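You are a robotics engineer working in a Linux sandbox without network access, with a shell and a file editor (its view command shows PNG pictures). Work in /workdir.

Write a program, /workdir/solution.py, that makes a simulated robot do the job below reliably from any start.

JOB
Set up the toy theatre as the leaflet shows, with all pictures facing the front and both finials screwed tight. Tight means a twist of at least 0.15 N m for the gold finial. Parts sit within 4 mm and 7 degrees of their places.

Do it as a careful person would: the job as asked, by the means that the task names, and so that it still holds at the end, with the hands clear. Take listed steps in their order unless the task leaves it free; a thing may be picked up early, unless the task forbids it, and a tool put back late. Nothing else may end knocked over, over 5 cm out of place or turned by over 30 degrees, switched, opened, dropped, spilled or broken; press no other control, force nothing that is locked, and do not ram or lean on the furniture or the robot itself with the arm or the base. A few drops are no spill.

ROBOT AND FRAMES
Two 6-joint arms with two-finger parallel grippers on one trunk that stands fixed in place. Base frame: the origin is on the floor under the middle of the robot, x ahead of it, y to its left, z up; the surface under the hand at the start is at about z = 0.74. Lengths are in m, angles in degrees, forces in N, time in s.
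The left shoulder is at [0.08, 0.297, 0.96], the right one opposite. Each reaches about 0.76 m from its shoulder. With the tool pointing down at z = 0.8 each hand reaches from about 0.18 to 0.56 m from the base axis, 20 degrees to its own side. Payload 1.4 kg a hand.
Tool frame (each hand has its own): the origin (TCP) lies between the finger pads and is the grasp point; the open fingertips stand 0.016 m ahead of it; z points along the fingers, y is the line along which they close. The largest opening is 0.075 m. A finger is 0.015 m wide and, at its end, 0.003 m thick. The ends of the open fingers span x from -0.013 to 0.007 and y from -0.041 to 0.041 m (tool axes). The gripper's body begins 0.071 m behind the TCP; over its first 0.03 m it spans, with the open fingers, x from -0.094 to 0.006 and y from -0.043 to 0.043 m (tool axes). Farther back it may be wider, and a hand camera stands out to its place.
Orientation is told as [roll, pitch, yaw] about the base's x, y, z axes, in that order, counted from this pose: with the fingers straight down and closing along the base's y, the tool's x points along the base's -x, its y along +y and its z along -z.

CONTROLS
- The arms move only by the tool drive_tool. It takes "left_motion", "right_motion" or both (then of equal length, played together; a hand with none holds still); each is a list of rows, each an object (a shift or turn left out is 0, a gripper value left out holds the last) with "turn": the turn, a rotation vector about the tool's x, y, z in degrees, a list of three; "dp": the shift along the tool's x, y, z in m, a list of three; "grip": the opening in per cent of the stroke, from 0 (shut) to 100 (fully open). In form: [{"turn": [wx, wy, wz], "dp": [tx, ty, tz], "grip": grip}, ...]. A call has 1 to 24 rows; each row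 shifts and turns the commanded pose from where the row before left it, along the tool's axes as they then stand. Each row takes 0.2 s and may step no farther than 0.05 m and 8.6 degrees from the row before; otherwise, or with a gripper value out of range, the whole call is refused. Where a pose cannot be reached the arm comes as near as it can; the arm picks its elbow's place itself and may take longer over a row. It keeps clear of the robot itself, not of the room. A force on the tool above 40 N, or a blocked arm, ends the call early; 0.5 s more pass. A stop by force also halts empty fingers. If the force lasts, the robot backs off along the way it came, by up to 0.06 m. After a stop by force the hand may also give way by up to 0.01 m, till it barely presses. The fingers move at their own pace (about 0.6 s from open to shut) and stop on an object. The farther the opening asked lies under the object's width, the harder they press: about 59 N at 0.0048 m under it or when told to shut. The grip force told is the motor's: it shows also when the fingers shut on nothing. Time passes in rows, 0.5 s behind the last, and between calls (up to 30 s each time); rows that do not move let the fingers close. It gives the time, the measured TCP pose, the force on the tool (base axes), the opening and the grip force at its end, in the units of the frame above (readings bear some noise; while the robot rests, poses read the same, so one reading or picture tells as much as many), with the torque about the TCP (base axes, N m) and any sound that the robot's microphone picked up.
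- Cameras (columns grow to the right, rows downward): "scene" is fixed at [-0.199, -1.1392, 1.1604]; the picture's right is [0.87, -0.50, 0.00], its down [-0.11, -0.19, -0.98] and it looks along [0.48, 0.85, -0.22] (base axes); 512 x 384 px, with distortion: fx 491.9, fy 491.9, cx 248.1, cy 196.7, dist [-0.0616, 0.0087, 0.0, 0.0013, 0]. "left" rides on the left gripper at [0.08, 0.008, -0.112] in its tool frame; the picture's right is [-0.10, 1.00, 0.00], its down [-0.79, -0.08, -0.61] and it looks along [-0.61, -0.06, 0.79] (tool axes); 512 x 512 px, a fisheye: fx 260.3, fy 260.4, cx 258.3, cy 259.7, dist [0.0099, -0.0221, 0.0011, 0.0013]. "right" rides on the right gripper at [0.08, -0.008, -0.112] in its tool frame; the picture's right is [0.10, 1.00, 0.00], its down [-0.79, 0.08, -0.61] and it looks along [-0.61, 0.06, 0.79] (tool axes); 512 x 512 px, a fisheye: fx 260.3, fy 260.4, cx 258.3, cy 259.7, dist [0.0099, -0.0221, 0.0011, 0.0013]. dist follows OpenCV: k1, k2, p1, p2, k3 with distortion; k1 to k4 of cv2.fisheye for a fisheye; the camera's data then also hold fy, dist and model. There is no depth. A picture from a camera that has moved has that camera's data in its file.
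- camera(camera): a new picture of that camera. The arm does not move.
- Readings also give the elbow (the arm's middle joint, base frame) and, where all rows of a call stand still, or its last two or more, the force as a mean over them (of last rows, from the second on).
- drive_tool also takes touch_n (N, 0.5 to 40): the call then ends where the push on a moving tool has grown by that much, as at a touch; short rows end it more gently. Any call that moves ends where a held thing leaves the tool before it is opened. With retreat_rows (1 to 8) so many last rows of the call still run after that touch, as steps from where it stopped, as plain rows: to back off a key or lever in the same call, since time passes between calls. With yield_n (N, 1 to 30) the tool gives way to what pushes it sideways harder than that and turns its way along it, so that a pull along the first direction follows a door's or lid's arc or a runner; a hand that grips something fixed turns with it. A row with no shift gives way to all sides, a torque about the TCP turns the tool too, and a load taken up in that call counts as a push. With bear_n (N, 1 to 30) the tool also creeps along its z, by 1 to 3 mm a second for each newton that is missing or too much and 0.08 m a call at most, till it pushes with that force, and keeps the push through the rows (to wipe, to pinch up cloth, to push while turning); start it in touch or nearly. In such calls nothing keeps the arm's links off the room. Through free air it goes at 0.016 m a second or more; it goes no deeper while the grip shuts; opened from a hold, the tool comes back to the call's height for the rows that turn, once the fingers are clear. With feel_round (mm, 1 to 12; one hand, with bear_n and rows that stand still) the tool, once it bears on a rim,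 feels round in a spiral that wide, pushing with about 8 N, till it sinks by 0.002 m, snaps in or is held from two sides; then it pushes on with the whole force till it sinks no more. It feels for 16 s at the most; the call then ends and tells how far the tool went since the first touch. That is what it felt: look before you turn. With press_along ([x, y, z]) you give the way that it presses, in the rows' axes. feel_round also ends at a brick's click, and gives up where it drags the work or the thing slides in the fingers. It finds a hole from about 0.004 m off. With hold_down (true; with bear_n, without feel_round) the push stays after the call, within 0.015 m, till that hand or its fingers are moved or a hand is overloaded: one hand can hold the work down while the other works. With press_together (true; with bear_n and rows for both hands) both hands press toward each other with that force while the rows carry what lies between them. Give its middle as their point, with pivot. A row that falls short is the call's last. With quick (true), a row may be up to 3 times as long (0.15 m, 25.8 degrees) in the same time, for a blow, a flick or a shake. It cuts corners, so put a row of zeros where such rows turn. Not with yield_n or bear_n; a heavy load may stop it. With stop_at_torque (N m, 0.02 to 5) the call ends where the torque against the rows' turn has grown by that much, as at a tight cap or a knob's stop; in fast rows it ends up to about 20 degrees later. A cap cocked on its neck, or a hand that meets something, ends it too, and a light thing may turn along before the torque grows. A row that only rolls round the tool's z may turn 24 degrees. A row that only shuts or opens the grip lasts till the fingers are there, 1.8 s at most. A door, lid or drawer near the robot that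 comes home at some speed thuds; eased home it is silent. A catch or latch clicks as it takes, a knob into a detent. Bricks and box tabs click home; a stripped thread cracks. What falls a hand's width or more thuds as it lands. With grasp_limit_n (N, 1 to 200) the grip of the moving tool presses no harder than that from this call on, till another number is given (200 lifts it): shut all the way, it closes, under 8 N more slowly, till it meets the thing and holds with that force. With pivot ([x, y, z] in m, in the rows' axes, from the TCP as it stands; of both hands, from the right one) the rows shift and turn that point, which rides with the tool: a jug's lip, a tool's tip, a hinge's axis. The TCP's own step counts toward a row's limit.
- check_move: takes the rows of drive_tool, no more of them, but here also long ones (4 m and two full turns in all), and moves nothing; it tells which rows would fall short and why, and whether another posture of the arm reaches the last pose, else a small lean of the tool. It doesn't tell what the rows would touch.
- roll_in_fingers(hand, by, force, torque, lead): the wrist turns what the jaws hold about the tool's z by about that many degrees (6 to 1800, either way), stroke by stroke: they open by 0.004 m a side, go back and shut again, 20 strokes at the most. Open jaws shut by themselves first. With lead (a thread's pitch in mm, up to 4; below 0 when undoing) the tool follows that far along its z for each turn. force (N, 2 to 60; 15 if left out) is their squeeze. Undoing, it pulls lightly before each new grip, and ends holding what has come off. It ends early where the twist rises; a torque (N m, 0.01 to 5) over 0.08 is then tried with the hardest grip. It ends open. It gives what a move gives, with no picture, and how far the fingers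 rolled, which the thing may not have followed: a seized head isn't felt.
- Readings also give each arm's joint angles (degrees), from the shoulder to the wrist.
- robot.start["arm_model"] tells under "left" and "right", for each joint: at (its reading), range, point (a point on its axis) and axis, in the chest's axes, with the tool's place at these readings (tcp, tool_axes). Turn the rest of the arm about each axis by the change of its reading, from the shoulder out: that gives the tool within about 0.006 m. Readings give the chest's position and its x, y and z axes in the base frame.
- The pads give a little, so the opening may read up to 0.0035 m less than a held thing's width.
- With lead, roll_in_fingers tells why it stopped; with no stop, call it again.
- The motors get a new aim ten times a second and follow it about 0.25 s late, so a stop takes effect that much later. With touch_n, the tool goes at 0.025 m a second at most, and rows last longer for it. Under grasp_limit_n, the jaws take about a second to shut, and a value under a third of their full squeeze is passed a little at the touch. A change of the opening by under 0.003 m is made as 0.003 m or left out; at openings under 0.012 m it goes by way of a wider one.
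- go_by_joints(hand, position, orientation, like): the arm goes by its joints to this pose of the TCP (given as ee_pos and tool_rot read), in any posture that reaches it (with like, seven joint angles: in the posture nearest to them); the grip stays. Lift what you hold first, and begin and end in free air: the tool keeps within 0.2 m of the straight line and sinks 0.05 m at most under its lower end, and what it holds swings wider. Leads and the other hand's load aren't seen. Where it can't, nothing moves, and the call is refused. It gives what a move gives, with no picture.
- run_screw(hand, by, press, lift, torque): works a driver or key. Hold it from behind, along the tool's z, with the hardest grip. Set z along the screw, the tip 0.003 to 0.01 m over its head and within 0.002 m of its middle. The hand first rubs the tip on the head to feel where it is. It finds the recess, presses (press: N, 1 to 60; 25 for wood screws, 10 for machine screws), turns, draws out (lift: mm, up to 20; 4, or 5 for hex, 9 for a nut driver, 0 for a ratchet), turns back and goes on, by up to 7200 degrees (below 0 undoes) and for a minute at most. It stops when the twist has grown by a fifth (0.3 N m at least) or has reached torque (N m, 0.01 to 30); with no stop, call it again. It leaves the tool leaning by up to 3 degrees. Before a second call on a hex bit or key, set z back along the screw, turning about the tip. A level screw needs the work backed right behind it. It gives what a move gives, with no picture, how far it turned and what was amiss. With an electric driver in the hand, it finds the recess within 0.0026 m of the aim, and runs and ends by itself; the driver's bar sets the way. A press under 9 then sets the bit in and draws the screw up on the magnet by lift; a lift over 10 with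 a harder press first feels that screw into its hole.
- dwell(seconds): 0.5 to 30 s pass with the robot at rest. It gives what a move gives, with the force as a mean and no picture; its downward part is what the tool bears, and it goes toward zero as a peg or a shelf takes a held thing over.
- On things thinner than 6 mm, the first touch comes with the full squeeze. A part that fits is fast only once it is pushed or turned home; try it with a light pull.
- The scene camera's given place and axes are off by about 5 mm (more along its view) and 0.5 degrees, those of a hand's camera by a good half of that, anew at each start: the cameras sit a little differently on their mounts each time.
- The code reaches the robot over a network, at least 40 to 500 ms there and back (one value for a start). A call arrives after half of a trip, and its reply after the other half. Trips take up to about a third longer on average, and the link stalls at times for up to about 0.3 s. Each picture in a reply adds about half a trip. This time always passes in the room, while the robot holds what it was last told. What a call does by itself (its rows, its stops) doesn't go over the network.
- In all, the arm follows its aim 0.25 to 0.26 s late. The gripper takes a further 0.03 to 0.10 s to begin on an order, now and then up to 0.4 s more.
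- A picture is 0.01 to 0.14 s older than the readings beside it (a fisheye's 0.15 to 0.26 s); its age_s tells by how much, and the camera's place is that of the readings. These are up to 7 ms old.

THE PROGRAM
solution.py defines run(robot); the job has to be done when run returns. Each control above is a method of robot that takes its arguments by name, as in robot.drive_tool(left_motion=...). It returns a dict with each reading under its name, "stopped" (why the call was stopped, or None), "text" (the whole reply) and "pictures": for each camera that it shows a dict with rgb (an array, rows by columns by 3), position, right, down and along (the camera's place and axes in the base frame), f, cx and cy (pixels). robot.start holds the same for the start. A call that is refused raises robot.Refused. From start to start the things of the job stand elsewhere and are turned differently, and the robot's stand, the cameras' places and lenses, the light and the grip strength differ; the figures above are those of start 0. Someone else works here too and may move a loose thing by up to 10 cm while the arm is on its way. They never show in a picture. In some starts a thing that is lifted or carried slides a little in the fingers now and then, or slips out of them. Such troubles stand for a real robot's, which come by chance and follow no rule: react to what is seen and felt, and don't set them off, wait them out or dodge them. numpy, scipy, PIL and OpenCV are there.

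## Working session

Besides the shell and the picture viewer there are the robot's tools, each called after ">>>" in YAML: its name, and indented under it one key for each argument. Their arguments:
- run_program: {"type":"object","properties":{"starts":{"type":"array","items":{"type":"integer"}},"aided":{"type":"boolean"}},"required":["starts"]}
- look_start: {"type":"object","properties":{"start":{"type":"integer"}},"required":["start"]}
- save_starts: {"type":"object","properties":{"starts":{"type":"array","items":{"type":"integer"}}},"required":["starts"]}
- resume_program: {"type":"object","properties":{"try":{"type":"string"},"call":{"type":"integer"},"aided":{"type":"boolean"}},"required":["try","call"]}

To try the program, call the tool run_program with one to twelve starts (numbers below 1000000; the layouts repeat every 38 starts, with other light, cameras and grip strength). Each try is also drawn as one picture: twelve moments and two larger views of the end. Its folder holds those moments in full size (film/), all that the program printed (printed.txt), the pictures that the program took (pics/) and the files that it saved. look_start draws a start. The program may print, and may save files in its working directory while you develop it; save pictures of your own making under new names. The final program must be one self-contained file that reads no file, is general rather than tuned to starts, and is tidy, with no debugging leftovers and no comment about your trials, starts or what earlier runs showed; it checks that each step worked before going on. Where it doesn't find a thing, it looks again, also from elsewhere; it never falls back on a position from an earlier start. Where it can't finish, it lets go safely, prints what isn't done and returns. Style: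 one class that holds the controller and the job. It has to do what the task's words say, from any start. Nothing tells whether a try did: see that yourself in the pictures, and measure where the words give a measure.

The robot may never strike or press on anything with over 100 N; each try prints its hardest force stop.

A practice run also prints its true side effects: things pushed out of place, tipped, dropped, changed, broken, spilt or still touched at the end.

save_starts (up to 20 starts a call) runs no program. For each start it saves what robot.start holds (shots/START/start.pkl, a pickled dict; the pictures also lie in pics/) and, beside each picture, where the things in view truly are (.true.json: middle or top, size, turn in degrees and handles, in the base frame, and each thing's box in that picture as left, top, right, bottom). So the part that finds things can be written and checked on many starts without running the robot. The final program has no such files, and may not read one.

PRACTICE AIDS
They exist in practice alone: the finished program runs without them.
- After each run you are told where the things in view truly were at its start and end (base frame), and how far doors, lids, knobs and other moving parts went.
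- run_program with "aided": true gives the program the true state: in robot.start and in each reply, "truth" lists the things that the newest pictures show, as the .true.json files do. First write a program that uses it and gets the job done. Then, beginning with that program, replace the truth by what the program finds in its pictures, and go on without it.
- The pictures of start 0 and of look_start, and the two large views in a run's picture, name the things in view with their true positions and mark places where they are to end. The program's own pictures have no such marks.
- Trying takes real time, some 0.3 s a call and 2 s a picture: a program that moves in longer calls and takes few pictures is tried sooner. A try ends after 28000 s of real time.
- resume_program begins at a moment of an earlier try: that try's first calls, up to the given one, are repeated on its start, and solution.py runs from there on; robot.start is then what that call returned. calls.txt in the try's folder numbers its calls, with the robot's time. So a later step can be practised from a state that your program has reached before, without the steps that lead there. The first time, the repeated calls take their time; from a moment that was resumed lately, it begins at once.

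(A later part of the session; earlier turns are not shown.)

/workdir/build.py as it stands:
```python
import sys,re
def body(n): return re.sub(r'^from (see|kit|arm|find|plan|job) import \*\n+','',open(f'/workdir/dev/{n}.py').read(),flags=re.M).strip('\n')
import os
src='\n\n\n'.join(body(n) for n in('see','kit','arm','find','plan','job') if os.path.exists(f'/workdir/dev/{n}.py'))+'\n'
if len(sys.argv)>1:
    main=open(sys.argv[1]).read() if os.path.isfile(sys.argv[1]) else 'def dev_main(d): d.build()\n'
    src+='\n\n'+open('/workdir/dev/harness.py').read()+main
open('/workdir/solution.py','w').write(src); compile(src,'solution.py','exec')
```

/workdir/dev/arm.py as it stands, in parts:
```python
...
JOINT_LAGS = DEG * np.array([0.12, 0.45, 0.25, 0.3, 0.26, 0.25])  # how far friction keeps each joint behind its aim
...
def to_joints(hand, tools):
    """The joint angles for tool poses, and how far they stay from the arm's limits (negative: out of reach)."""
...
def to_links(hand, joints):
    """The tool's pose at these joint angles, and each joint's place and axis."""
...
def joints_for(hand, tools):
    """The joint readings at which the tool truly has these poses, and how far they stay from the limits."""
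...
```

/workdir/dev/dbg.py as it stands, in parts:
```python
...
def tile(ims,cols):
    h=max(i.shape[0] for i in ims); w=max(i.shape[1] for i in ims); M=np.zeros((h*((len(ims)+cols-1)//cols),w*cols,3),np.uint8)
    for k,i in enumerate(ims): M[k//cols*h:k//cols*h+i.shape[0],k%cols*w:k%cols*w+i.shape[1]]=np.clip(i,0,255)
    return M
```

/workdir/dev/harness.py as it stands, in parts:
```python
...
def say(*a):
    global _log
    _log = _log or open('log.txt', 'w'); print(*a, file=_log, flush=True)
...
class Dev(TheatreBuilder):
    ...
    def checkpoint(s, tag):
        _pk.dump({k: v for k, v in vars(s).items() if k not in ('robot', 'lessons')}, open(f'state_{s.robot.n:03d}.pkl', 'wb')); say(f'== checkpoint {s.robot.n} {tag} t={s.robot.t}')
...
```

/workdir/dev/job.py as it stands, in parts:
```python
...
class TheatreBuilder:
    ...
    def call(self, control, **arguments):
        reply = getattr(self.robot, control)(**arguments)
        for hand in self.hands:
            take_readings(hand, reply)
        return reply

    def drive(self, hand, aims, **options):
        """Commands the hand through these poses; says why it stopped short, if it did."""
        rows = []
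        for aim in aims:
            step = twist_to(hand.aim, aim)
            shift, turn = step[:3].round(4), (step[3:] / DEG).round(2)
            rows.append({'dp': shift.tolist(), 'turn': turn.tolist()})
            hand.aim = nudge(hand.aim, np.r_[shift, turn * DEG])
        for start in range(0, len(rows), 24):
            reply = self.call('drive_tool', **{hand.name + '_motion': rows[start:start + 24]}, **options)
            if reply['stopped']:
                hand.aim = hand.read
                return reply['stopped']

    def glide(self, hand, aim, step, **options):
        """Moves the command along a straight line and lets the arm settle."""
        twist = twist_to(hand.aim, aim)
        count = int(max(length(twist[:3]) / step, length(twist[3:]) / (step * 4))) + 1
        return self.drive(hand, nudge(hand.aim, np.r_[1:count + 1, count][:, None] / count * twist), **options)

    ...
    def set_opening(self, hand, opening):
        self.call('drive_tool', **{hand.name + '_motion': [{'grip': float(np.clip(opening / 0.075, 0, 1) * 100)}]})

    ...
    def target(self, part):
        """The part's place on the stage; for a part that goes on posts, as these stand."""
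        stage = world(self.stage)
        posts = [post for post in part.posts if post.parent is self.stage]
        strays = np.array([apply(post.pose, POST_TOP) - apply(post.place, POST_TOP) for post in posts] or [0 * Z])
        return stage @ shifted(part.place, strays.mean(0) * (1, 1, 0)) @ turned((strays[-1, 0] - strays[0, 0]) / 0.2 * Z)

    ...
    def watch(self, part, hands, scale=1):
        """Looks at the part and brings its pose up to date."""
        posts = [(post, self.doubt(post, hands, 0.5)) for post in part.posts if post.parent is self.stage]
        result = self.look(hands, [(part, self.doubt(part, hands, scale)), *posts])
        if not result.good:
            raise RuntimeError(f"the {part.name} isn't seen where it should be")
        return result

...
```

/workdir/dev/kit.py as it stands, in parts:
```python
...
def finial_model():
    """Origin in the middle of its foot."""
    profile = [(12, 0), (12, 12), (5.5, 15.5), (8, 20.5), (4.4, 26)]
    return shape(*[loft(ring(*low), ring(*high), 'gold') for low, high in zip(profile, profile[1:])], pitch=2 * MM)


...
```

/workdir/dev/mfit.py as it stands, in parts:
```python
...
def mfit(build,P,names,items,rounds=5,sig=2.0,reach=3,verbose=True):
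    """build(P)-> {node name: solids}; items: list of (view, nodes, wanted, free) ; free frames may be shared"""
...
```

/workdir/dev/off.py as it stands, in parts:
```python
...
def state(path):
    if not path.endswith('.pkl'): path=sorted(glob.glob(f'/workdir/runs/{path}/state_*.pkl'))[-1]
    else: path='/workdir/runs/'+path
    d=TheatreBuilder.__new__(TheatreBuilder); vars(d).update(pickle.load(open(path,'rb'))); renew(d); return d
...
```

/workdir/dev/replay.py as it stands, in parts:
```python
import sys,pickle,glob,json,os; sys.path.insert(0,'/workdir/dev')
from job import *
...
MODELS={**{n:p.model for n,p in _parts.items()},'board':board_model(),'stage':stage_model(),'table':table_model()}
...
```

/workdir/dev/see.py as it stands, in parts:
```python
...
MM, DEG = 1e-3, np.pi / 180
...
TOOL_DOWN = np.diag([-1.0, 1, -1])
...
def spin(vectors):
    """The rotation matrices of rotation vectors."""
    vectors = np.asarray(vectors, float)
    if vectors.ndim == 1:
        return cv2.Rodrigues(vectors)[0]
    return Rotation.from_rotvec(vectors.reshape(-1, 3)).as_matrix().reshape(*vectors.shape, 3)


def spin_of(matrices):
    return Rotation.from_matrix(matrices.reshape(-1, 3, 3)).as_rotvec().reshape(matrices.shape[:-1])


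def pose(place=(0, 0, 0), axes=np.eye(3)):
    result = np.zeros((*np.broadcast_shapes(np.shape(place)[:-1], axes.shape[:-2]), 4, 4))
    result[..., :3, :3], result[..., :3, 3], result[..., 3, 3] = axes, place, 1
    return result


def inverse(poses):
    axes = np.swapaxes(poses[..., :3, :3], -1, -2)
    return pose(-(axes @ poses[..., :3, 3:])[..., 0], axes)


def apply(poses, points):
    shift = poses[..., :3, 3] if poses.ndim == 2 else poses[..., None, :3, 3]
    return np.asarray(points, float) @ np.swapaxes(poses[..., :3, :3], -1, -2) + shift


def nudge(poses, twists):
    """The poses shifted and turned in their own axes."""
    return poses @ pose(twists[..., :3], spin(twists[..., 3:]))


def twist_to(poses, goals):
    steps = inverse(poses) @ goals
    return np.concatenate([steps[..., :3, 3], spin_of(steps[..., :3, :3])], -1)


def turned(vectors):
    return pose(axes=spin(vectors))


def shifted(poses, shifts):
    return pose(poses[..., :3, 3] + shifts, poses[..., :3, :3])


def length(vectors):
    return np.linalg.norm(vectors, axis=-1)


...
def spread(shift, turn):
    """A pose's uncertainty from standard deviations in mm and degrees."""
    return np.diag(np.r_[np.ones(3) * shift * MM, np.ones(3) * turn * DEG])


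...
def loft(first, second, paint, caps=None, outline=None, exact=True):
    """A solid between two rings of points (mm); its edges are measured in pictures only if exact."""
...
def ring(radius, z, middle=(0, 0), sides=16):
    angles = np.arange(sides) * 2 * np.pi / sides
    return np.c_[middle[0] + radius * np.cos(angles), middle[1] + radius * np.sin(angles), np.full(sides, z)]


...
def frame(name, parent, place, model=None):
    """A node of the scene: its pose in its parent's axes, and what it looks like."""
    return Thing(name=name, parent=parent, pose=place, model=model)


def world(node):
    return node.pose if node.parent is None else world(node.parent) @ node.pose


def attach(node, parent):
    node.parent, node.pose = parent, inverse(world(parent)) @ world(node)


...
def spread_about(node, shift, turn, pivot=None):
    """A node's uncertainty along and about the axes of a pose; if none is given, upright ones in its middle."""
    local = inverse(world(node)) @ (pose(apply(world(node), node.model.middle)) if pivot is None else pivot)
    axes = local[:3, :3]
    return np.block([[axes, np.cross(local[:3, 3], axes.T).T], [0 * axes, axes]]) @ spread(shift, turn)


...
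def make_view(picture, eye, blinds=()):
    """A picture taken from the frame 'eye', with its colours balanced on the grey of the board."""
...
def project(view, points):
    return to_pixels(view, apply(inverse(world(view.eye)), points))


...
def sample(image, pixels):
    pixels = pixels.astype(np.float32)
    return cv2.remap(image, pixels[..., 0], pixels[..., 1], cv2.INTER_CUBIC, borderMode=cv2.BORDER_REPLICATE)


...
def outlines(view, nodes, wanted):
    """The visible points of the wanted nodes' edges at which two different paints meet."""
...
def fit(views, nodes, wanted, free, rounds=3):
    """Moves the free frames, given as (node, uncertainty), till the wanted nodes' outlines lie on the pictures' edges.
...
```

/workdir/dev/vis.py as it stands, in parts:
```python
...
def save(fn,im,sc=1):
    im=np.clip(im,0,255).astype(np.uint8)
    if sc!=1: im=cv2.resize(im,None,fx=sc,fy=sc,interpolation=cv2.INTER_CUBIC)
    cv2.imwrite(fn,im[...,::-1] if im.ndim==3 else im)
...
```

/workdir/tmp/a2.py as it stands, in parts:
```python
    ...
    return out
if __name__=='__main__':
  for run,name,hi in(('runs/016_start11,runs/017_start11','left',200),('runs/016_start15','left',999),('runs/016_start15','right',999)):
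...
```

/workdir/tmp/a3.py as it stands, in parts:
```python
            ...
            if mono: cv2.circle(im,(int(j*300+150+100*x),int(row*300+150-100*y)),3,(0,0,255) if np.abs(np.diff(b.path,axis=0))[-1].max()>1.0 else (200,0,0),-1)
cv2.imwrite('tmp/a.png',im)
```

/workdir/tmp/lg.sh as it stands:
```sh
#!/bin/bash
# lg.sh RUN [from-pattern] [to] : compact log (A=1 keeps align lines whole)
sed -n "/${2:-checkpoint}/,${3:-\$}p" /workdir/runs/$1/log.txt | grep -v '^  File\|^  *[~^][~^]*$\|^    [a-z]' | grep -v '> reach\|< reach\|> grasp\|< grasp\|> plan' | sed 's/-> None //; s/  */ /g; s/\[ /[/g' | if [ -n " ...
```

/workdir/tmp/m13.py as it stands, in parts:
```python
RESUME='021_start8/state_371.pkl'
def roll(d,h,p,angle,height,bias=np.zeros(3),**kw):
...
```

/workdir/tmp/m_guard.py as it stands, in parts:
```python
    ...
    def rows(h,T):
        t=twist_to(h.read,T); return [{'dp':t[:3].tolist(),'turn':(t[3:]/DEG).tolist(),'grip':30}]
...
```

```bash
cd /workdir
cat > tmp/m14.py <<'EOF'
RESUME='025_start8/state_398.pkl'
def sweep(d,h,a0,a1,height,step=8,**kw):
    n=int(abs(a1-a0)/step)+1
    places=shifted(d.T,height*Z)@turned(-np.linspace(a0,a1,n+1)[1:,None]*DEG*Z)@d.G
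    joints=joints_for(h,places)[0]; pace=np.clip(np.diff(np.r_[h.joints[None],joints],axis=0)/(0.15*DEG),-1,1)
    aims=to_links(h,joints+pace*JOINT_LAGS).tool
    r=d.drive(h,np.r_[aims,aims[-1:],aims[-1:]],**kw)
    say(f'#{d.robot.n} sweep',a0,a1,r,'J6',round(h.joints[5]/DEG,1),'lag',(to_joints(h,h.aim)[0]-h.joints)/DEG,'F',h.force,'T',np.array2string(h.torque,precision=2),'err',(h.tool.pose[:3,3]-places[-1][:3,3])*1e3,'w',h.opening)
    return r
def dev_main(d):
    p=d.P['right finial']; h=d.right; hands=[h,d.left]
    G=inverse(d.T)@h.tool.pose; yaw=np.arctan2(G[1,0],G[0,0]); d.G=pose(20*MM*Z,spin((yaw+np.pi+208*DEG)*Z)@TOOL_DOWN)
    attach(p,d.stage); h.held=None; d.set_opening(h,0.036); height=5.5*MM
    for k in range(12):
        sweep(d,h,208,0,height)
        p.pose=inverse(world(d.stage))@shifted(d.T,height*Z)
        if k%2==0: d.watch(p,hands)
        d.checkpoint(f'k{k}')
        d.call('drive_tool',right_motion=[{'grip':0}],grasp_limit_n=15); say('grip',d.robot.calls[-1][3]['right_grip_force'],h.opening,h.torque*100)
        stop=sweep(d,h,0,208,height,stop_at_torque=0.12)
        if stop: d.checkpoint('stop'); break
        height=max(0,height-0.58*MM)
        d.set_opening(h,0.036)
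    d.watch(p,hands)
Dev.target=lambda s,part: s.T if hasattr(s,'T') else TheatreBuilder.target(s,part)
EOF
python build.py tmp/m14.py && echo ok
```

```text
ok
```

>>> resume_program:
  try: "025_start8"
  call: 398

```text
start 8: the program ran to its end; ended at 566 s after 2 calls; force stops 0; side effects: none; picture: runs/026_start8/film.png
truly, at the start (base frame, m): flower bank cutout middle [0.333, 0.17, 0.765], turned -90.0 degrees; creature cutout middle [0.387, 0.169, 0.796], turned -90.0 degrees; oak tree cutout middle [0.443, 0.22, 0.804], turned -90.0 degrees; pine tree cutout middle [0.443, 0.12, 0.8], turned -90.0 degrees; tower cutout middle [0.44, -0.365, 0.81], turned -90.0 degrees; mountain cutout middle [0.501, 0.17, 0.791], turned -90.0 degrees; night sky cutout middle [0.559, 0.17, 0.815], turned -90.0 degrees; left curtain post middle [0.545, -0.323, 0.829], turned -90.0 degrees; right curtain post middle [0.391, -0.354, 0.754], turned -2.0 degrees; theatre arch middle [0.445, -0.25, 0.774], turned -180.0 degrees; gold finial middle [0.35, -0.315, 0.759], turned -90.0 degrees; gold finial middle [0.339, -0.41, 0.759], turned 102.0 degrees; theatre parts board middle [0.445, -0.08, 0.752], turned -90.0 degrees; theatre stage middle [0.47, -0.08, 0.755], turned -90.0 degrees
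truly, at the end (base frame, m): flower bank cutout middle [0.42, -0.08, 0.772], turned -90.0 degrees; creature cutout middle [0.444, -0.083, 0.804], turned -90.0 degrees; oak tree cutout middle [0.468, -0.022, 0.811], turned -90.0 degrees; pine tree cutout middle [0.468, -0.152, 0.807], turned -90.0 degrees; tower cutout middle [0.492, -0.122, 0.817], turned -90.0 degrees; mountain cutout middle [0.516, -0.08, 0.799], turned -90.0 degrees; night sky cutout middle [0.54, -0.08, 0.823], turned -90.0 degrees; left curtain post middle [0.4, 0.007, 0.834], turned -92.0 degrees; right curtain post middle [0.401, -0.167, 0.834], turned -92.0 degrees; theatre arch middle [0.398, -0.08, 0.908], turned -90.0 degrees; gold finial middle [0.35, -0.315, 0.759], turned -90.0 degrees; gold finial middle [0.4, -0.18, 0.927], turned 120.0 degrees; theatre stage middle [0.47, -0.08, 0.755], turned -90.0 degrees; theatre parts board middle [0.445, -0.08, 0.752], turned -90.0 degrees; theatre leaflet middle [0.77, -0.197, 0.873], turned -100.0 degrees
Refused: row 1 steps farther than a row can; nothing moved
real 3s
```

```bash
cd /workdir; W=250 bash tmp/lg.sh 026_start8 'set_op'
```

```text
#399 < set_opening right 0.036 2.9s F[1.1 -0.2 0. ] w35.7
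Traceback (most recent call last):
Refused: row 1 steps farther than a row can; nothing moved

== checkpoint 399 end t=565.9
```

```bash
cd /workdir; python - <<'EOF'
p='dev/job.py'; s=open(p).read()
s=s.replace('''            step = twist_to(hand.aim, aim)
            shift, turn = step[:3].round(4), (step[3:] / DEG).round(2)
            rows.append({'dp': shift.tolist(), 'turn': turn.tolist()})
            hand.aim = nudge(hand.aim, np.r_[shift, turn * DEG])
''','''            whole = twist_to(hand.aim, aim)
            for left in range(int(max(length(whole[:3]) / 0.048, length(whole[3:]) / (8.5 * DEG))) + 1, 0, -1):
                step = twist_to(hand.aim, aim) / left
                shift, turn = step[:3].round(4), (step[3:] / DEG).round(2)
                rows.append({'dp': shift.tolist(), 'turn': turn.tolist()})
                hand.aim = nudge(hand.aim, np.r_[shift, turn * DEG])
''')
open(p,'w').write(s)
EOF
python build.py tmp/m14.py && echo ok
```

```text
ok
```

>>> resume_program:
  try: "025_start8"
  call: 398

```text
start 8: the program ran to its end; ended at 750 s after 71 calls; force stops 0; side effects: right finial is still touched; picture: runs/027_start8/film.png
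truly, at the start (base frame, m): flower bank cutout middle [0.333, 0.17, 0.765], turned -90.0 degrees; creature cutout middle [0.387, 0.169, 0.796], turned -90.0 degrees; oak tree cutout middle [0.443, 0.22, 0.804], turned -90.0 degrees; pine tree cutout middle [0.443, 0.12, 0.8], turned -90.0 degrees; tower cutout middle [0.44, -0.365, 0.81], turned -90.0 degrees; mountain cutout middle [0.501, 0.17, 0.791], turned -90.0 degrees; night sky cutout middle [0.559, 0.17, 0.815], turned -90.0 degrees; left curtain post middle [0.545, -0.323, 0.829], turned -90.0 degrees; right curtain post middle [0.391, -0.354, 0.754], turned -2.0 degrees; theatre arch middle [0.445, -0.25, 0.774], turned -180.0 degrees; gold finial middle [0.35, -0.315, 0.759], turned -90.0 degrees; gold finial middle [0.339, -0.41, 0.759], turned 102.0 degrees; theatre parts board middle [0.445, -0.08, 0.752], turned -90.0 degrees; theatre stage middle [0.47, -0.08, 0.755], turned -90.0 degrees
truly, at the end (base frame, m): flower bank cutout middle [0.42, -0.08, 0.772], turned -90.0 degrees; creature cutout middle [0.444, -0.083, 0.804], turned -90.0 degrees; oak tree cutout middle [0.468, -0.022, 0.811], turned -90.0 degrees; pine tree cutout middle [0.468, -0.152, 0.807], turned -90.0 degrees; tower cutout middle [0.492, -0.122, 0.817], turned -90.0 degrees; mountain cutout middle [0.516, -0.08, 0.799], turned -90.0 degrees; night sky cutout middle [0.54, -0.08, 0.823], turned -90.0 degrees; left curtain post middle [0.398, 0.007, 0.835], turned -91.0 degrees; right curtain post middle [0.4, -0.167, 0.835], turned -92.0 degrees; theatre arch middle [0.396, -0.081, 0.909], turned -89.0 degrees; gold finial middle [0.35, -0.315, 0.759], turned -90.0 degrees; gold finial middle [0.399, -0.181, 0.921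], turned -38.0 degrees; theatre stage middle [0.47, -0.08, 0.755], turned -90.0 degrees; theatre parts board middle [0.445, -0.08, 0.752], turned -90.0 degrees; theatre leaflet middle [0.77, -0.197, 0.873], turned -100.0 degrees
real 402s
```

```bash
cd /workdir; W=250 bash tmp/lg.sh 027_start8 'set_op' | grep -v set_op
```

```text
#401 sweep 208 0 None J6 92.9 lag [0.1 -0.3 0.1 -0.1 0.1 0.1] F [0.9 0.2 0.6] T [0.02 -0.01 -0.01] err [0.2 0.1 0.8] w 0.0357
 seen 0.99 col 0.53 miss [-0.1 1.6 6.4 -0.1 1.6 6.4] tilt [1.2 0.9 -0. ]
== checkpoint 403 k0 t=573.1
grip 12.1 0.0232 [0. 1. 0.]
#406 sweep 0 208 None J6 -100.8 lag [-0. -0.4 0.2 -0.1 -0. -0.5] F [1.9 0.5 0.5] T [-0.04 0.03 0.08] err [-0.3 1.5 0.2] w 0.0232
#409 sweep 208 0 None J6 93.0 lag [0.1 -0.4 0.3 -0.2 -0. 0.2] F [1.2 0.8 1.3] T [-0.03 0.01 0. ] err [0.7 0.1 0.5] w 0.0363
== checkpoint 409 k1 t=592.6
grip 10.6 0.0232 [-3. 5. -2.]
#412 sweep 0 208 None J6 -100.6 lag [0.1 -0.5 0.3 -0.1 -0.1 -0.8] F [0.9 0.6 0.3] T [-0.04 0. 0.06] err [0.3 0.6 0.1] w 0.0232
#415 sweep 208 0 None J6 92.6 lag [-0. -0.6 0.5 -0.2 0. 0.5] F [0.7 1.4 0.6] T [0.04 0. 0.01] err [1. 0.7 0.1] w 0.0363
 seen 0.97 col 0.54 miss [-0.1 1.9 5.1 -0.1 1.9 5.1] tilt [1. 1. 0.1]
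== checkpoint 417 k2 t=611.4
grip 9.9 0.0232 [0. -1. -2.]
#420 sweep 0 208 None J6 -100.9 lag [-0. -0.4 0.3 -0.2 0. -0.5] F [0.9 0. 0.6] T [-0.02 0.01 0.06] err [0.2 1.2 0.1] w 0.0232
#423 sweep 208 0 None J6 92.8 lag [0. -0.3 0.2 -0.2 0. 0.3] F [-0.1 -0.7 -0.7] T [-0.02 0. -0.06] err [0.4 -0.1 0.6] w 0.036
== checkpoint 423 k3 t=630.6
grip 14.7 0.0229 [-5. 2. -2.]
#426 sweep 0 208 None J6 -100.7 lag [-0. -0.4 0.2 0. -0.2 -0.7] F [1.7 0.7 0.3] T [0. -0.02 0.02] err [0.7 1.5 0.3] w 0.0229
#429 sweep 208 0 None J6 92.8 lag [0. -0.4 0.4 -0.3 0. 0.3] F [1.3 1.7 -0.6] T [-0.03 0. 0.02] err [0.8 0.1 0.7] w 0.0357
 seen 0.95 col 0.52 miss [-0.1 1.8 4.2 -0.1 1.8 4.2] tilt [1.2 1. -0. ]
== checkpoint 431 k4 t=649.0
grip 10.8 0.0229 [-2. 2. -1.]
#434 sweep 0 208 None J6 -100.9 lag [0. -0.3 0.2 -0.1 -0.1 -0.6] F [2.2 0.7 1.8] T [0. 0.04 0.05] err [0.1 0.8 0.5] w 0.0229
#437 sweep 208 0 None J6 92.8 lag [-0. -0.1 -0.1 0.1 0. 0.3] F [1.4 0.2 -0.1] T [0.02 -0.03 -0.03] err [-0.2 0.1 0.2] w 0.036
== checkpoint 437 k5 t=668.1
grip 14.8 0.0229 [0. -4. 1.]
#440 sweep 0 208 None J6 -101.1 lag [-0.1 -0.4 0.2 -0.1 0.1 -0.3] F [0.2 1.3 0.8] T [-0.03 0. 0.03] err [0.1 1. 0.2] w 0.0229
#443 sweep 208 0 None J6 92.4 lag [0. -0.3 0.3 -0.1 0. 0.8] F [2.1 0.5 -0.2] T [-0.02 0.03 0.01] err [0.6 0.2 0.9] w 0.0357
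 seen 0.94 col 0.55 miss [0. 2. 2.7 0. 2. 2.7] tilt [1.1 0.9 -0.3]
== checkpoint 445 k6 t=685.4
grip 11.8 0.0232 [-4. 4. -2.]
#448 sweep 0 208 None J6 -101.0 lag [-0.1 -0.4 0.3 -0.2 0. -0.3] F [0.8 0.7 0.3] T [-0.03 0. 0.04] err [0.3 1.6 0.4] w 0.0229
#451 sweep 208 0 None J6 92.8 lag [0.1 -0.4 0.3 -0.3 -0. 0.3] F [0.7 0.5 0.7] T [-0.03 0.01 -0.01] err [0.4 0.1 0.6] w 0.036
== checkpoint 451 k7 t=704.7
grip 11.5 0.0232 [-2. -4. 1.]
#454 sweep 0 208 None J6 -101.0 lag [-0. -0.8 0.7 -0.4 -0.1 -0.4] F [1.5 0.5 0.3] T [-0.04 0.01 0.02] err [1.2 1.6 0.3] w 0.0232
#457 sweep 208 0 None J6 92.8 lag [0.1 -0.4 0.3 -0.3 0.1 0.3] F [0.6 1.3 0.7] T [-0.04 -0.02 0.02] err [0.4 -0.4 0.3] w 0.0363
 seen 0.96 col 0.53 miss [-0.1 1.9 1.9 -0.1 1.9 1.9] tilt [1.3 0.9 -0.1]
== checkpoint 459 k8 t=723.6
grip 9.3 0.0232 [2. 3. -3.]
#462 sweep 0 208 None J6 -101.1 lag [0. -0.2 -0. 0.1 -0.2 -0.3] F [2. -0.1 1.4] T [-0.03 0.01 0.06] err [0.4 1.1 0.1] w 0.0232
#465 sweep 208 0 None J6 92.9 lag [0.2 -0.4 0.4 -0.4 -0. 0.2] F [1. 0.9 0.5] T [0. -0.04 0.02] err [0.5 -0.8 0.5] w 0.0363
== checkpoint 465 k9 t=742.2
grip 14.7 0.0232 [-6. 0. 4.]
 #467 drive_tool ! stopped in row 16 (right hand): the torque grew by the amount asked; the commanded pose is now the measured one ['stopped in row 16 (right hand): the torque grew by the amount asked; the commanded pose is now the measured one']
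#467 sweep 0 208 stopped in row 16 (right hand): the torque grew by the amount asked; the commanded pose is now the measured one J6 -13.0 lag [0. 0. 0. 0. 0. 0.] F [-2.1 -2.2 -0.3] T [-0.01 0. -0.02] err [-1.1 0. 0.5] w 0.0229
== checkpoint 467 stop t=749.8
 seen 0.89 col 0.40 miss [-1.1 0.5 0.1 -1.1 0.5 0.1] tilt [0.5 -1.3 0.1]
== checkpoint 469 end t=749.8
```

```bash
cd /workdir
cat > tmp/m15.py <<'EOF'
RESUME='027_start8/state_467.pkl'
def dev_main(d):
    p=d.P['right finial']; h=d.right; hands=[h,d.left]
    d.call('drive_tool',right_motion=[{'grip':0}],grasp_limit_n=200); say('grip',d.robot.calls[-1][3]['right_grip_force'],h.opening)
    T0=h.tool.pose; C=pose(d.T[:3,3]); s0=world(d.stage)
    for a in (2,4,6,8,10,12,14,16,19,22,25,28):
        goal=C@turned(-a*DEG*Z)@inverse(C)@T0
        d.glide(h,to_links(h,joints_for(h,goal)[0]).tool,0.004)
        tq=[h.torque]
        for k in range(2): d.call('dwell',seconds=0.5); tq.append(h.torque)
        say('a',a,'went',round(-spin_of(h.tool.pose[:3,:3]@T0[:3,:3].T)[2]/DEG,1),'lag',(to_joints(h,h.aim)[0]-h.joints)/DEG,'F',h.force,'Tz',np.array2string(np.array(tq)[:,2],precision=2),'Txy',np.array2string(np.mean(tq,0)[:2],precision=2),'off',(h.tool.pose[:3,3]-T0[:3,3])*1e3)
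        if a in (8,16,22,28): d.watch(p,hands); say('stage',twist_to(s0,world(d.stage))*_K)
        if np.mean(tq,0)[2]>0.6: break
Dev.target=lambda s,part: s.T if hasattr(s,'T') else TheatreBuilder.target(s,part)
EOF
python build.py tmp/m15.py && echo ok
```

```text
ok
```

>>> resume_program:
  try: "027_start8"
  call: 467

```text
start 8: the program ran to its end; ended at 798 s after 45 calls; force stops 0; side effects: right finial is still touched; picture: runs/028_start8/film.png
truly, at the start (base frame, m): flower bank cutout middle [0.333, 0.17, 0.765], turned -90.0 degrees; creature cutout middle [0.387, 0.169, 0.796], turned -90.0 degrees; oak tree cutout middle [0.443, 0.22, 0.804], turned -90.0 degrees; pine tree cutout middle [0.443, 0.12, 0.8], turned -90.0 degrees; tower cutout middle [0.44, -0.365, 0.81], turned -90.0 degrees; mountain cutout middle [0.501, 0.17, 0.791], turned -90.0 degrees; night sky cutout middle [0.559, 0.17, 0.815], turned -90.0 degrees; left curtain post middle [0.545, -0.323, 0.829], turned -90.0 degrees; right curtain post middle [0.391, -0.354, 0.754], turned -2.0 degrees; theatre arch middle [0.445, -0.25, 0.774], turned -180.0 degrees; gold finial middle [0.35, -0.315, 0.759], turned -90.0 degrees; gold finial middle [0.339, -0.41, 0.759], turned 102.0 degrees; theatre parts board middle [0.445, -0.08, 0.752], turned -90.0 degrees; theatre stage middle [0.47, -0.08, 0.755], turned -90.0 degrees
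truly, at the end (base frame, m): flower bank cutout middle [0.42, -0.08, 0.772], turned -90.0 degrees; creature cutout middle [0.444, -0.083, 0.804], turned -90.0 degrees; oak tree cutout middle [0.469, -0.022, 0.811], turned -90.0 degrees; pine tree cutout middle [0.468, -0.152, 0.807], turned -91.0 degrees; tower cutout middle [0.492, -0.122, 0.817], turned -90.0 degrees; mountain cutout middle [0.516, -0.08, 0.799], turned -90.0 degrees; night sky cutout middle [0.54, -0.08, 0.823], turned -90.0 degrees; left curtain post middle [0.407, 0.007, 0.835], turned -90.0 degrees; right curtain post middle [0.401, -0.167, 0.835], turned -97.0 degrees; theatre arch middle [0.404, -0.081, 0.909], turned -94.0 degrees; gold finial middle [0.35, -0.315, 0.759], turned -90.0 degrees; gold finial middle [0.399, -0.18, 0.921], turned -62.0 degrees; theatre stage middle [0.47, -0.08, 0.755], turned -90.0 degrees; theatre parts board middle [0.445, -0.08, 0.752], turned -90.0 degrees; theatre leaflet middle [0.77, -0.197, 0.873], turned -100.0 degrees
real 169s
```

```bash
cd /workdir; W=250 bash tmp/lg.sh 028_start8 'grip' | grep -v 'glide'
```

```text
grip 51.2 0.0223
a 2 went 1.2 lag [-0.1 -0.1 0.2 -0.1 0. -0.7] F [0.7 1. -0.1] Tz [0.07 0.07 0.02] Txy [-0.02 0.03] off [0.2 -0. -0.1]
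a 4 went 2.4 lag [-0.2 -0.3 0.4 -0.2 0.2 -1.4] F [0.7 0.9 1.3] Tz [0.16 0.18 0.16] Txy [0.08 0.01] off [0.5 0.2 -0.2]
a 6 went 4.1 lag [-0.2 -0.2 0.3 -0.1 0. -1.7] F [1. 0.3 0.8] Tz [0.23 0.2 0.21] Txy [0.02 0.04] off [0.5 0. -0.1]
a 8 went 6.1 lag [-0.1 -0.4 0.5 -0.3 -0. -1.8] F [0.7 1.3 0.2] Tz [0.23 0.23 0.22] Txy [0. 0.02] off [0.6 -0.1 -0.1]
 seen 0.88 col 0.39 miss [-1. 0.5 -0.4 -1. 0.5 -0.4] tilt [0.3 -0.8 0.3]
stage [0. -0.4 0. 0. 0. -0.1]
a 10 went 7.6 lag [-0.3 -0.4 0.4 -0.2 0.1 -2.1] F [1.4 0.9 0.5] Tz [0.27 0.24 0.25] Txy [-0.04 0.01] off [0. 0.3 -0.5]
a 12 went 9.6 lag [-0.3 -0.5 0.6 -0.4 0. -2.2] F [0.1 0.6 0. ] Tz [0.27 0.27 0.23] Txy [0.01 0.02] off [0.2 0.4 -0.5]
a 14 went 11.4 lag [-0.2 -0.6 0.8 -0.4 -0.1 -2.4] F [1.2 0.9 0.7] Tz [0.26 0.27 0.28] Txy [-0. -0.02] off [0.6 0.3 -0.5]
a 16 went 13.4 lag [-0.2 -0.6 0.7 -0.4 -0.1 -2.4] F [1.1 0.4 0.6] Tz [0.29 0.28 0.29] Txy [0.03 0.01] off [0.5 0.2 -0.5]
 seen 0.88 col 0.37 miss [-0.4 0.7 -0.6 -0.4 0.7 -0.6] tilt [0.1 -1.5 -0.3]
stage [-0. -0.4 0. 0. 0. -0.1]
a 19 went 16.2 lag [-0.3 -0.5 0.6 -0.4 -0.1 -2.6] F [2.3 1.2 0.7] Tz [0.32 0.33 0.3 ] Txy [0.02 -0.03] off [-0.1 0.5 -0.7]
a 22 went 19.2 lag [-0.3 -0.3 0.3 -0.1 0. -2.5] F [0.4 0.4 0.4] Tz [0.34 0.33 0.33] Txy [0.09 -0.02] off [-0.4 0.5 -0.6]
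 seen 0.86 col 0.35 miss [-1.1 0.5 -0.5 -1.1 0.5 -0.5] tilt [0. -1.6 -0.2]
stage [-0.2 -0.5 0. 0. 0. -0.2]
a 25 went 22.0 lag [-0.3 -0.5 0.5 -0.3 -0.1 -2.7] F [0.9 -0.6 0.5] Tz [0.41 0.42 0.39] Txy [0.1 -0.02] off [-0.3 0.5 -0.7]
a 28 went 24.7 lag [-0.3 -0.6 0.6 -0.4 -0.1 -3.1] F [0.9 0.9 0.3] Tz [0.4 0.4 0.41] Txy [0.06 -0.05] off [-0.3 0.6 -0.6]
 seen 0.88 col 0.30 miss [-1.1 0.5 -0.3 -1.1 0.5 -0.3] tilt [-0.7 -1.5 0.1]
stage [-0.1 -0.5 0. 0. 0. -0.3]
== checkpoint 512 end t=797.2
```

```bash
cd /workdir; grep -n 'align' runs/028_start8/log.txt | cut -c1-60
cat > tmp/m16.py <<'EOF'
RESUME='028_start8/state_512.pkl'
def dev_main(d):
    h=d.right; d.set_opening(h,0.036); d.call('drive_tool',right_motion=[{'dp':[0,0,-0.02]}]*2)
EOF
python build.py tmp/m16.py && echo ok
```

```text
10:#482 align ok 0.3s [(1403, 0.87), (567, 0.84)] {'stage': 
21:#496 align ok 0.3s [(1315, 0.88), (568, 0.83)] {'stage': 
28:#504 align ok 0.3s [(1236, 0.87), (563, 0.85)] {'stage': 
35:#512 align ok 0.3s [(1149, 0.86), (564, 0.83)] {'stage': 
ok
```

>>> resume_program:
  try: "028_start8"
  call: 512

```text
start 8: the program ran to its end; ended at 800 s after 2 calls; force stops 0; side effects: none; picture: runs/029_start8/film.png
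truly, at the start (base frame, m): flower bank cutout middle [0.333, 0.17, 0.765], turned -90.0 degrees; creature cutout middle [0.387, 0.169, 0.796], turned -90.0 degrees; oak tree cutout middle [0.443, 0.22, 0.804], turned -90.0 degrees; pine tree cutout middle [0.443, 0.12, 0.8], turned -90.0 degrees; tower cutout middle [0.44, -0.365, 0.81], turned -90.0 degrees; mountain cutout middle [0.501, 0.17, 0.791], turned -90.0 degrees; night sky cutout middle [0.559, 0.17, 0.815], turned -90.0 degrees; left curtain post middle [0.545, -0.323, 0.829], turned -90.0 degrees; right curtain post middle [0.391, -0.354, 0.754], turned -2.0 degrees; theatre arch middle [0.445, -0.25, 0.774], turned -180.0 degrees; gold finial middle [0.35, -0.315, 0.759], turned -90.0 degrees; gold finial middle [0.339, -0.41, 0.759], turned 102.0 degrees; theatre parts board middle [0.445, -0.08, 0.752], turned -90.0 degrees; theatre stage middle [0.47, -0.08, 0.755], turned -90.0 degrees
truly, at the end (base frame, m): flower bank cutout middle [0.42, -0.08, 0.772], turned -90.0 degrees; creature cutout middle [0.444, -0.083, 0.804], turned -90.0 degrees; oak tree cutout middle [0.469, -0.022, 0.811], turned -90.0 degrees; pine tree cutout middle [0.468, -0.152, 0.807], turned -91.0 degrees; tower cutout middle [0.492, -0.122, 0.817], turned -90.0 degrees; mountain cutout middle [0.516, -0.08, 0.799], turned -90.0 degrees; night sky cutout middle [0.54, -0.08, 0.823], turned -90.0 degrees; left curtain post middle [0.401, 0.007, 0.834], turned -90.0 degrees; right curtain post middle [0.4, -0.167, 0.834], turned -93.0 degrees; theatre arch middle [0.398, -0.08, 0.908], turned -90.0 degrees; gold finial middle [0.35, -0.315, 0.759], turned -90.0 degrees; gold finial middle [0.4, -0.18, 0.921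], turned -58.0 degrees; theatre stage middle [0.47, -0.08, 0.755], turned -90.0 degrees; theatre parts board middle [0.445, -0.08, 0.752], turned -90.0 degrees; theatre leaflet middle [0.77, -0.197, 0.873], turned -100.0 degrees
real 4s
```

```bash
cd /workdir; cat > tmp/f4.py <<'EOF'
import sys; sys.path.insert(0,'/workdir/dev')
from job import *
import pickle,glob,json
from PIL import Image
from dbg import tile
import replay
def load(run):
    L,calls=pickle.load(open(f'runs/{run}/record.pkl','rb')); cams=[c[0] for c in calls if c[1]=='camera']
    fs=sorted(glob.glob(f'runs/{run}/pics/*.png'))[-len(cams):]; out=[]
    for l in L:
        f=fs[cams.index(l['n'])]; assert l['hand'] in f
        p=json.load(open(f[:-4]+'.json')); p['rgb']=np.array(Image.open(f).convert('RGB'))
        ns={n:frame(n,None,P,replay.MODELS[n]) for n,P in l['poses'].items()}
        bl=[n for k,n in ns.items() if 'hand' in k or 'finger' in k]; nodes=[n for n in ns.values() if not any(n is b for b in bl)]
        out.append((l,make_view(p,frame('eye',None,l['tool']@l['eye']),bl),nodes,ns))
    return out
if __name__=='__main__':
    ims=[]
    V=load('021_start8')[:4]+load('027_start8')[:2]+load('027_start8')[-4:-2]
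    for l,v,nodes,ns in V:
        f=ns['right finial']; c=project(v,apply(f.pose,[(0,0,0.013)]))[0]; R=260*0.022/length(world(v.eye)[:3,3]-f.pose[:3,3])
        u=np.linspace(-R,R,380); g=np.stack(np.meshgrid(u+c[0],u+c[1]),-1); im=np.clip(sample(v.rgb,g),0,255).astype(np.uint8)
        for p in outlines(v,nodes,[f]).pixels: cv2.circle(im,tuple(((p-c+R)/(2*R)*379).astype(int).tolist()),1,(0,255,0),-1)
        ims.append(im)
    Image.fromarray(tile(ims,4)).save('tmp/a.png')
EOF
python tmp/f4.py
```

```text
(no output)
```

View /workdir/tmp/a.png

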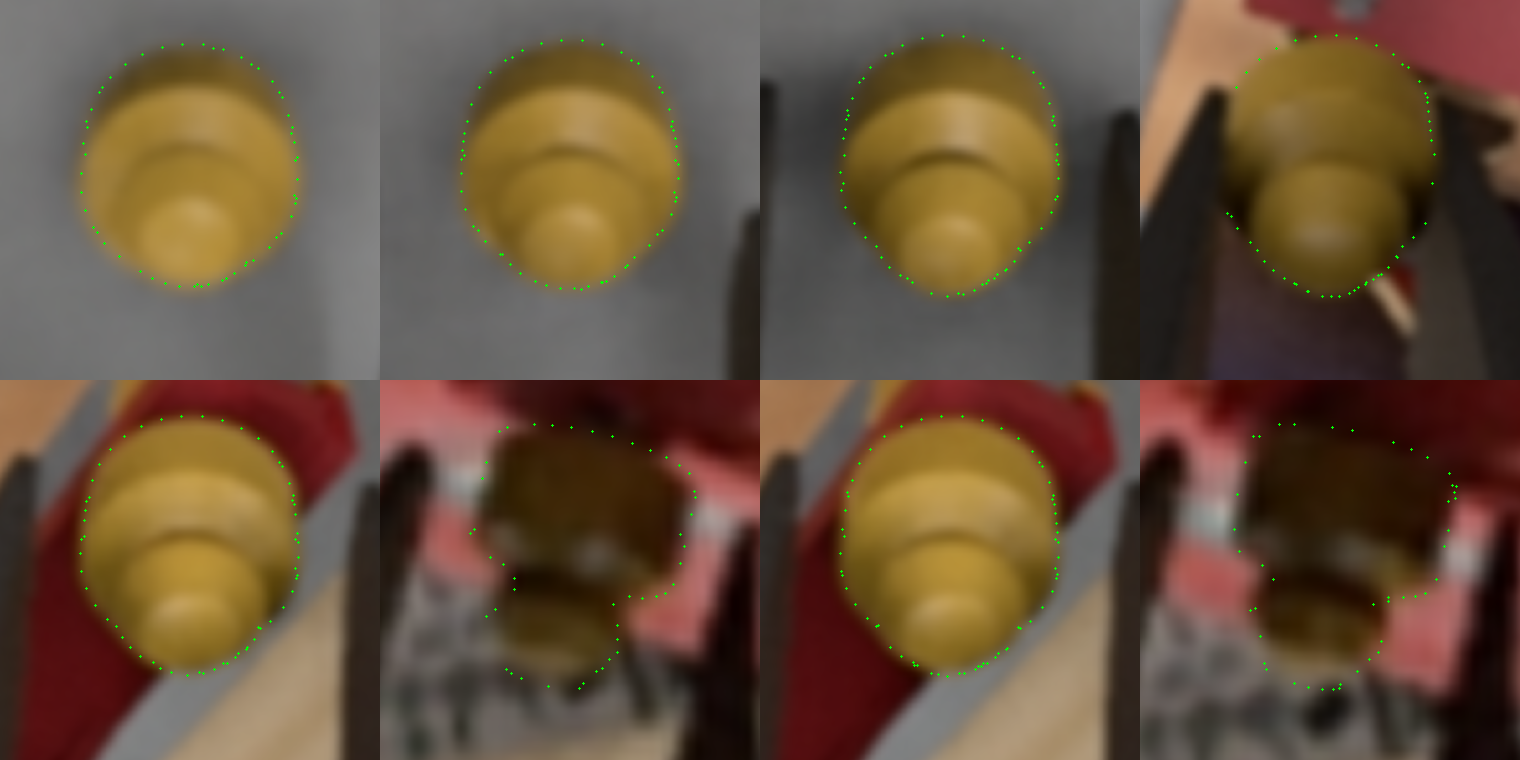

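```bash
cd /workdir; cat > tmp/f5.py <<'EOF'
import sys; sys.path.insert(0,'/workdir/tmp')
from f4 import *
from mfit import mfit
import off
d=off.state('027_start8/state_467.pkl'); T=d.T
def build(P):
    prof=[(P['r0'],0),(P['r1'],P['h0']),(P['rn'],P['hn']),(P['rb'],P['hb']),(P['rt'],P['ht'])]
    return {'right finial':[loft(ring(*a),ring(*b),'gold') for a,b in zip(prof,prof[1:])]}
items=[]
V=load('021_start8')[:3]; f0=V[0][3]['right finial']; f0.pose=pose(np.r_[f0.pose[:2,3],0.746])
for l,v,nodes,ns in V:
    f=ns['right finial']; f.pose=f0.pose.copy(); items.append((v,nodes,[f],[(f,spread(2,1)[:,:2])]))
V=load('027_start8')
for k,(l,v,nodes,ns) in enumerate(V[:10]):
    f=ns['right finial']; f.pose=shifted(T,(0.0055-(k//2)*2*0.00057)*Z); items.append((v,nodes,[f],[(f,spread(0.3,1)[:,:3])]))
P=dict(r0=12,r1=12,h0=12,rn=5.5,hn=15.5,rb=8,hb=20.5,rt=4.4,ht=26)
P=mfit(build,P,list(P),items)
for it in items: print((it[2][0].pose[:3,3]-T[:3,3])*1e3)
EOF
python tmp/f5.py
```

```text
rms 0.313 r0=12.19 r1=12.24 h0=10.94 rn=7.56(±0.9) hn=16.23(±1.0) rb=8.67 hb=18.09(±0.4) rt=6.23(±0.3) ht=21.94(±0.4)
[ -68.5 -228.1 -162. ]
[ -68.5 -228.4 -162. ]
[ -68.6 -228.7 -162. ]
[-0.2  1.8  6.7]
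[ 0.6 -0.1  6.3]
[-0.1  2.   5.6]
[0.6 0.1 4.6]
[-0.1  2.   4.5]
[ 0.3 -0.1  3.7]
[0.1 2.  3.4]
[ 0.7 -0.1  2.7]
[-0.   2.   2.3]
[0.7 0.1 1.4]
```

```bash
cd /workdir; cat > tmp/f6.py <<'EOF'
import sys; sys.path.insert(0,'/workdir/tmp')
from f4 import *
np.set_printoptions(precision=1,suppress=True,linewidth=200)
def test(run,pairs,extra):
    V=load(run)
    for i in pairs:
        (l1,v1,nodes,ns),(l2,v2,_,_)=V[i],V[i+1]
        st=ns['stage'].pose; out=[]
        for n in extra: ns[n].pose=st@replay._parts[n].place
        f=ns['right finial']; f.pose=pose(f.pose[:3,3])
        loose=[(ns[n],spread_about(ns[n],0.3,0.5,ns[n].pose)) for n in extra]
        free=[(v.eye,spread(1.5,0.5)) for v in (v1,v2)]+loose+[(f,spread(1.5,0.01))]
        r=fit([v1,v2],nodes,[ns['board'],ns['stage'],f]+[n for n,_ in loose],free)
        stud=apply(ns['right post'].pose,[0,0,0.156]); nom=apply(st@replay._parts['right post'].place,[0,0,0.156])
        sep=[]
        for v in (v1,v2):
            P=f.pose; fit([v],nodes,[f],[(f,spread(1.5,0.01))]); sep.append((f.pose-P)[:3,3]*1e3); f.pose=P
        print(run,extra[1:],l1['n'],'fin-stud',(f.pose[:3,3]-stud)*1e3,'stud-nom',(stud-nom)*1e3,'alone',*sep,{k:round(x,2) for k,x in r.share.items()})
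for extra in (['right post'],['right post','left post','arch']):
    test('027_start8',[0,4,8],extra); test('025_start8',[0,2,6],extra)
EOF
sed -i 's/profile = \[(12, 0), (12, 12), (5.5, 15.5), (8, 20.5), (4.4, 26)\]/profile = [(12.2, 0), (12.2, 11.5), (5.5, 15.5), (8.1, 20.5), (4.4, 26)]/' dev/kit.py; python tmp/f6.py
```

```text
027_start8 [] 402 fin-stud [-0.   0.2  6.2] stud-nom [-0.   0.4  0. ] alone [-0.3  0.5 -0.7] [-0.1 -0.3  0.5] {'board': 0.79, 'stage': 0.88, 'right finial': 0.97, 'right post': 0.86}
027_start8 [] 430 fin-stud [-0.3  0.4  3.4] stud-nom [0.  0.4 0. ] alone [-0.2  0.4 -0.5] [-0.1 -0.3  0.7] {'board': 0.78, 'stage': 0.87, 'right finial': 0.93, 'right post': 0.86}
027_start8 [] 458 fin-stud [-0.3  0.4  1.4] stud-nom [-0.   0.4  0. ] alone [-0.3  0.4 -0.7] [-0.1 -0.3  0.6] {'board': 0.79, 'stage': 0.87, 'right finial': 0.9, 'right post': 0.88}
025_start8 [] 373 fin-stud [-0.6 -0.5 15. ] stud-nom [ 0.2 -0.1  0. ] alone [ 0.2  0.1 -0.3] [-0.1 -0.1  0.2] {'board': 0.84, 'stage': 0.84, 'right finial': 0.85, 'right post': 0.84}
025_start8 [] 376 fin-stud [ 0.2 -0.8 16.8] stud-nom [0.1 0.6 0. ] alone [ 0.1  0.1 -0.1] [-0.3 -0.1 -0.1] {'board': 0.88, 'stage': 0.93, 'right finial': 0.82, 'right post': 0.81}
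025_start8 [] 382 fin-stud [-0.  -0.7 15.5] stud-nom [-0.2  0.5  0. ] alone [-0.2  0.2 -0.4] [0.6 0.2 0.1] {'board': 0.78, 'stage': 0.89, 'right finial': 0.91, 'right post': 0.91}
027_start8 ['left post', 'arch'] 402 fin-stud [0.1 0.1 6. ] stud-nom [-0.   0.7  0. ] alone [-0.3  0.5 -0.7] [-0.2 -0.5  0.7] {'board': 0.78, 'stage': 0.88, 'right finial': 0.93, 'right post': 0.87, 'left post': 0.87, 'arch': 0.85}
027_start8 ['left post', 'arch'] 430 fin-stud [-0.2  0.4  3.4] stud-nom [0.  0.6 0. ] alone [-0.2  0.3 -0.5] [-0.2 -0.5  0.9] {'board': 0.78, 'stage': 0.87, 'right finial': 0.92, 'right post': 0.87, 'left post': 0.89, 'arch': 0.82}
027_start8 ['left post', 'arch'] 458 fin-stud [-0.2  0.4  1.2] stud-nom [-0.1  0.6  0. ] alone [-0.3  0.4 -0.6] [-0.2 -0.3  0.6] {'board': 0.79, 'stage': 0.87, 'right finial': 0.9, 'right post': 0.88, 'left post': 0.92, 'arch': 0.81}
025_start8 ['left post', 'arch'] 373 fin-stud [-0.5 -0.4 14.8] stud-nom [-0.3 -0.6  0. ] alone [ 0.2  0.1 -0.4] [-0.3 -0.2  0.1] {'board': 0.84, 'stage': 0.82, 'right finial': 0.85, 'right post': 0.87, 'left post': 0.86, 'arch': 0.82}
025_start8 ['left post', 'arch'] 376 fin-stud [ 0.6 -0.3 16.8] stud-nom [-0.5 -0.   0. ] alone [ 0.1  0.1 -0.1] [-0.7 -0.3 -0.1] {'board': 0.87, 'stage': 0.93, 'right finial': 0.79, 'right post': 0.82, 'left post': 0.92, 'arch': 0.8}
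025_start8 ['left post', 'arch'] 382 fin-stud [ 0.2 -0.8 15.5] stud-nom [-0.7  0.5  0. ] alone [-0.2  0.2 -0.5] [-0.2 -0.1  0.2] {'board': 0.78, 'stage': 0.89, 'right finial': 0.88, 'right post': 0.91, 'left post': 0.86, 'arch': 0.86}
```

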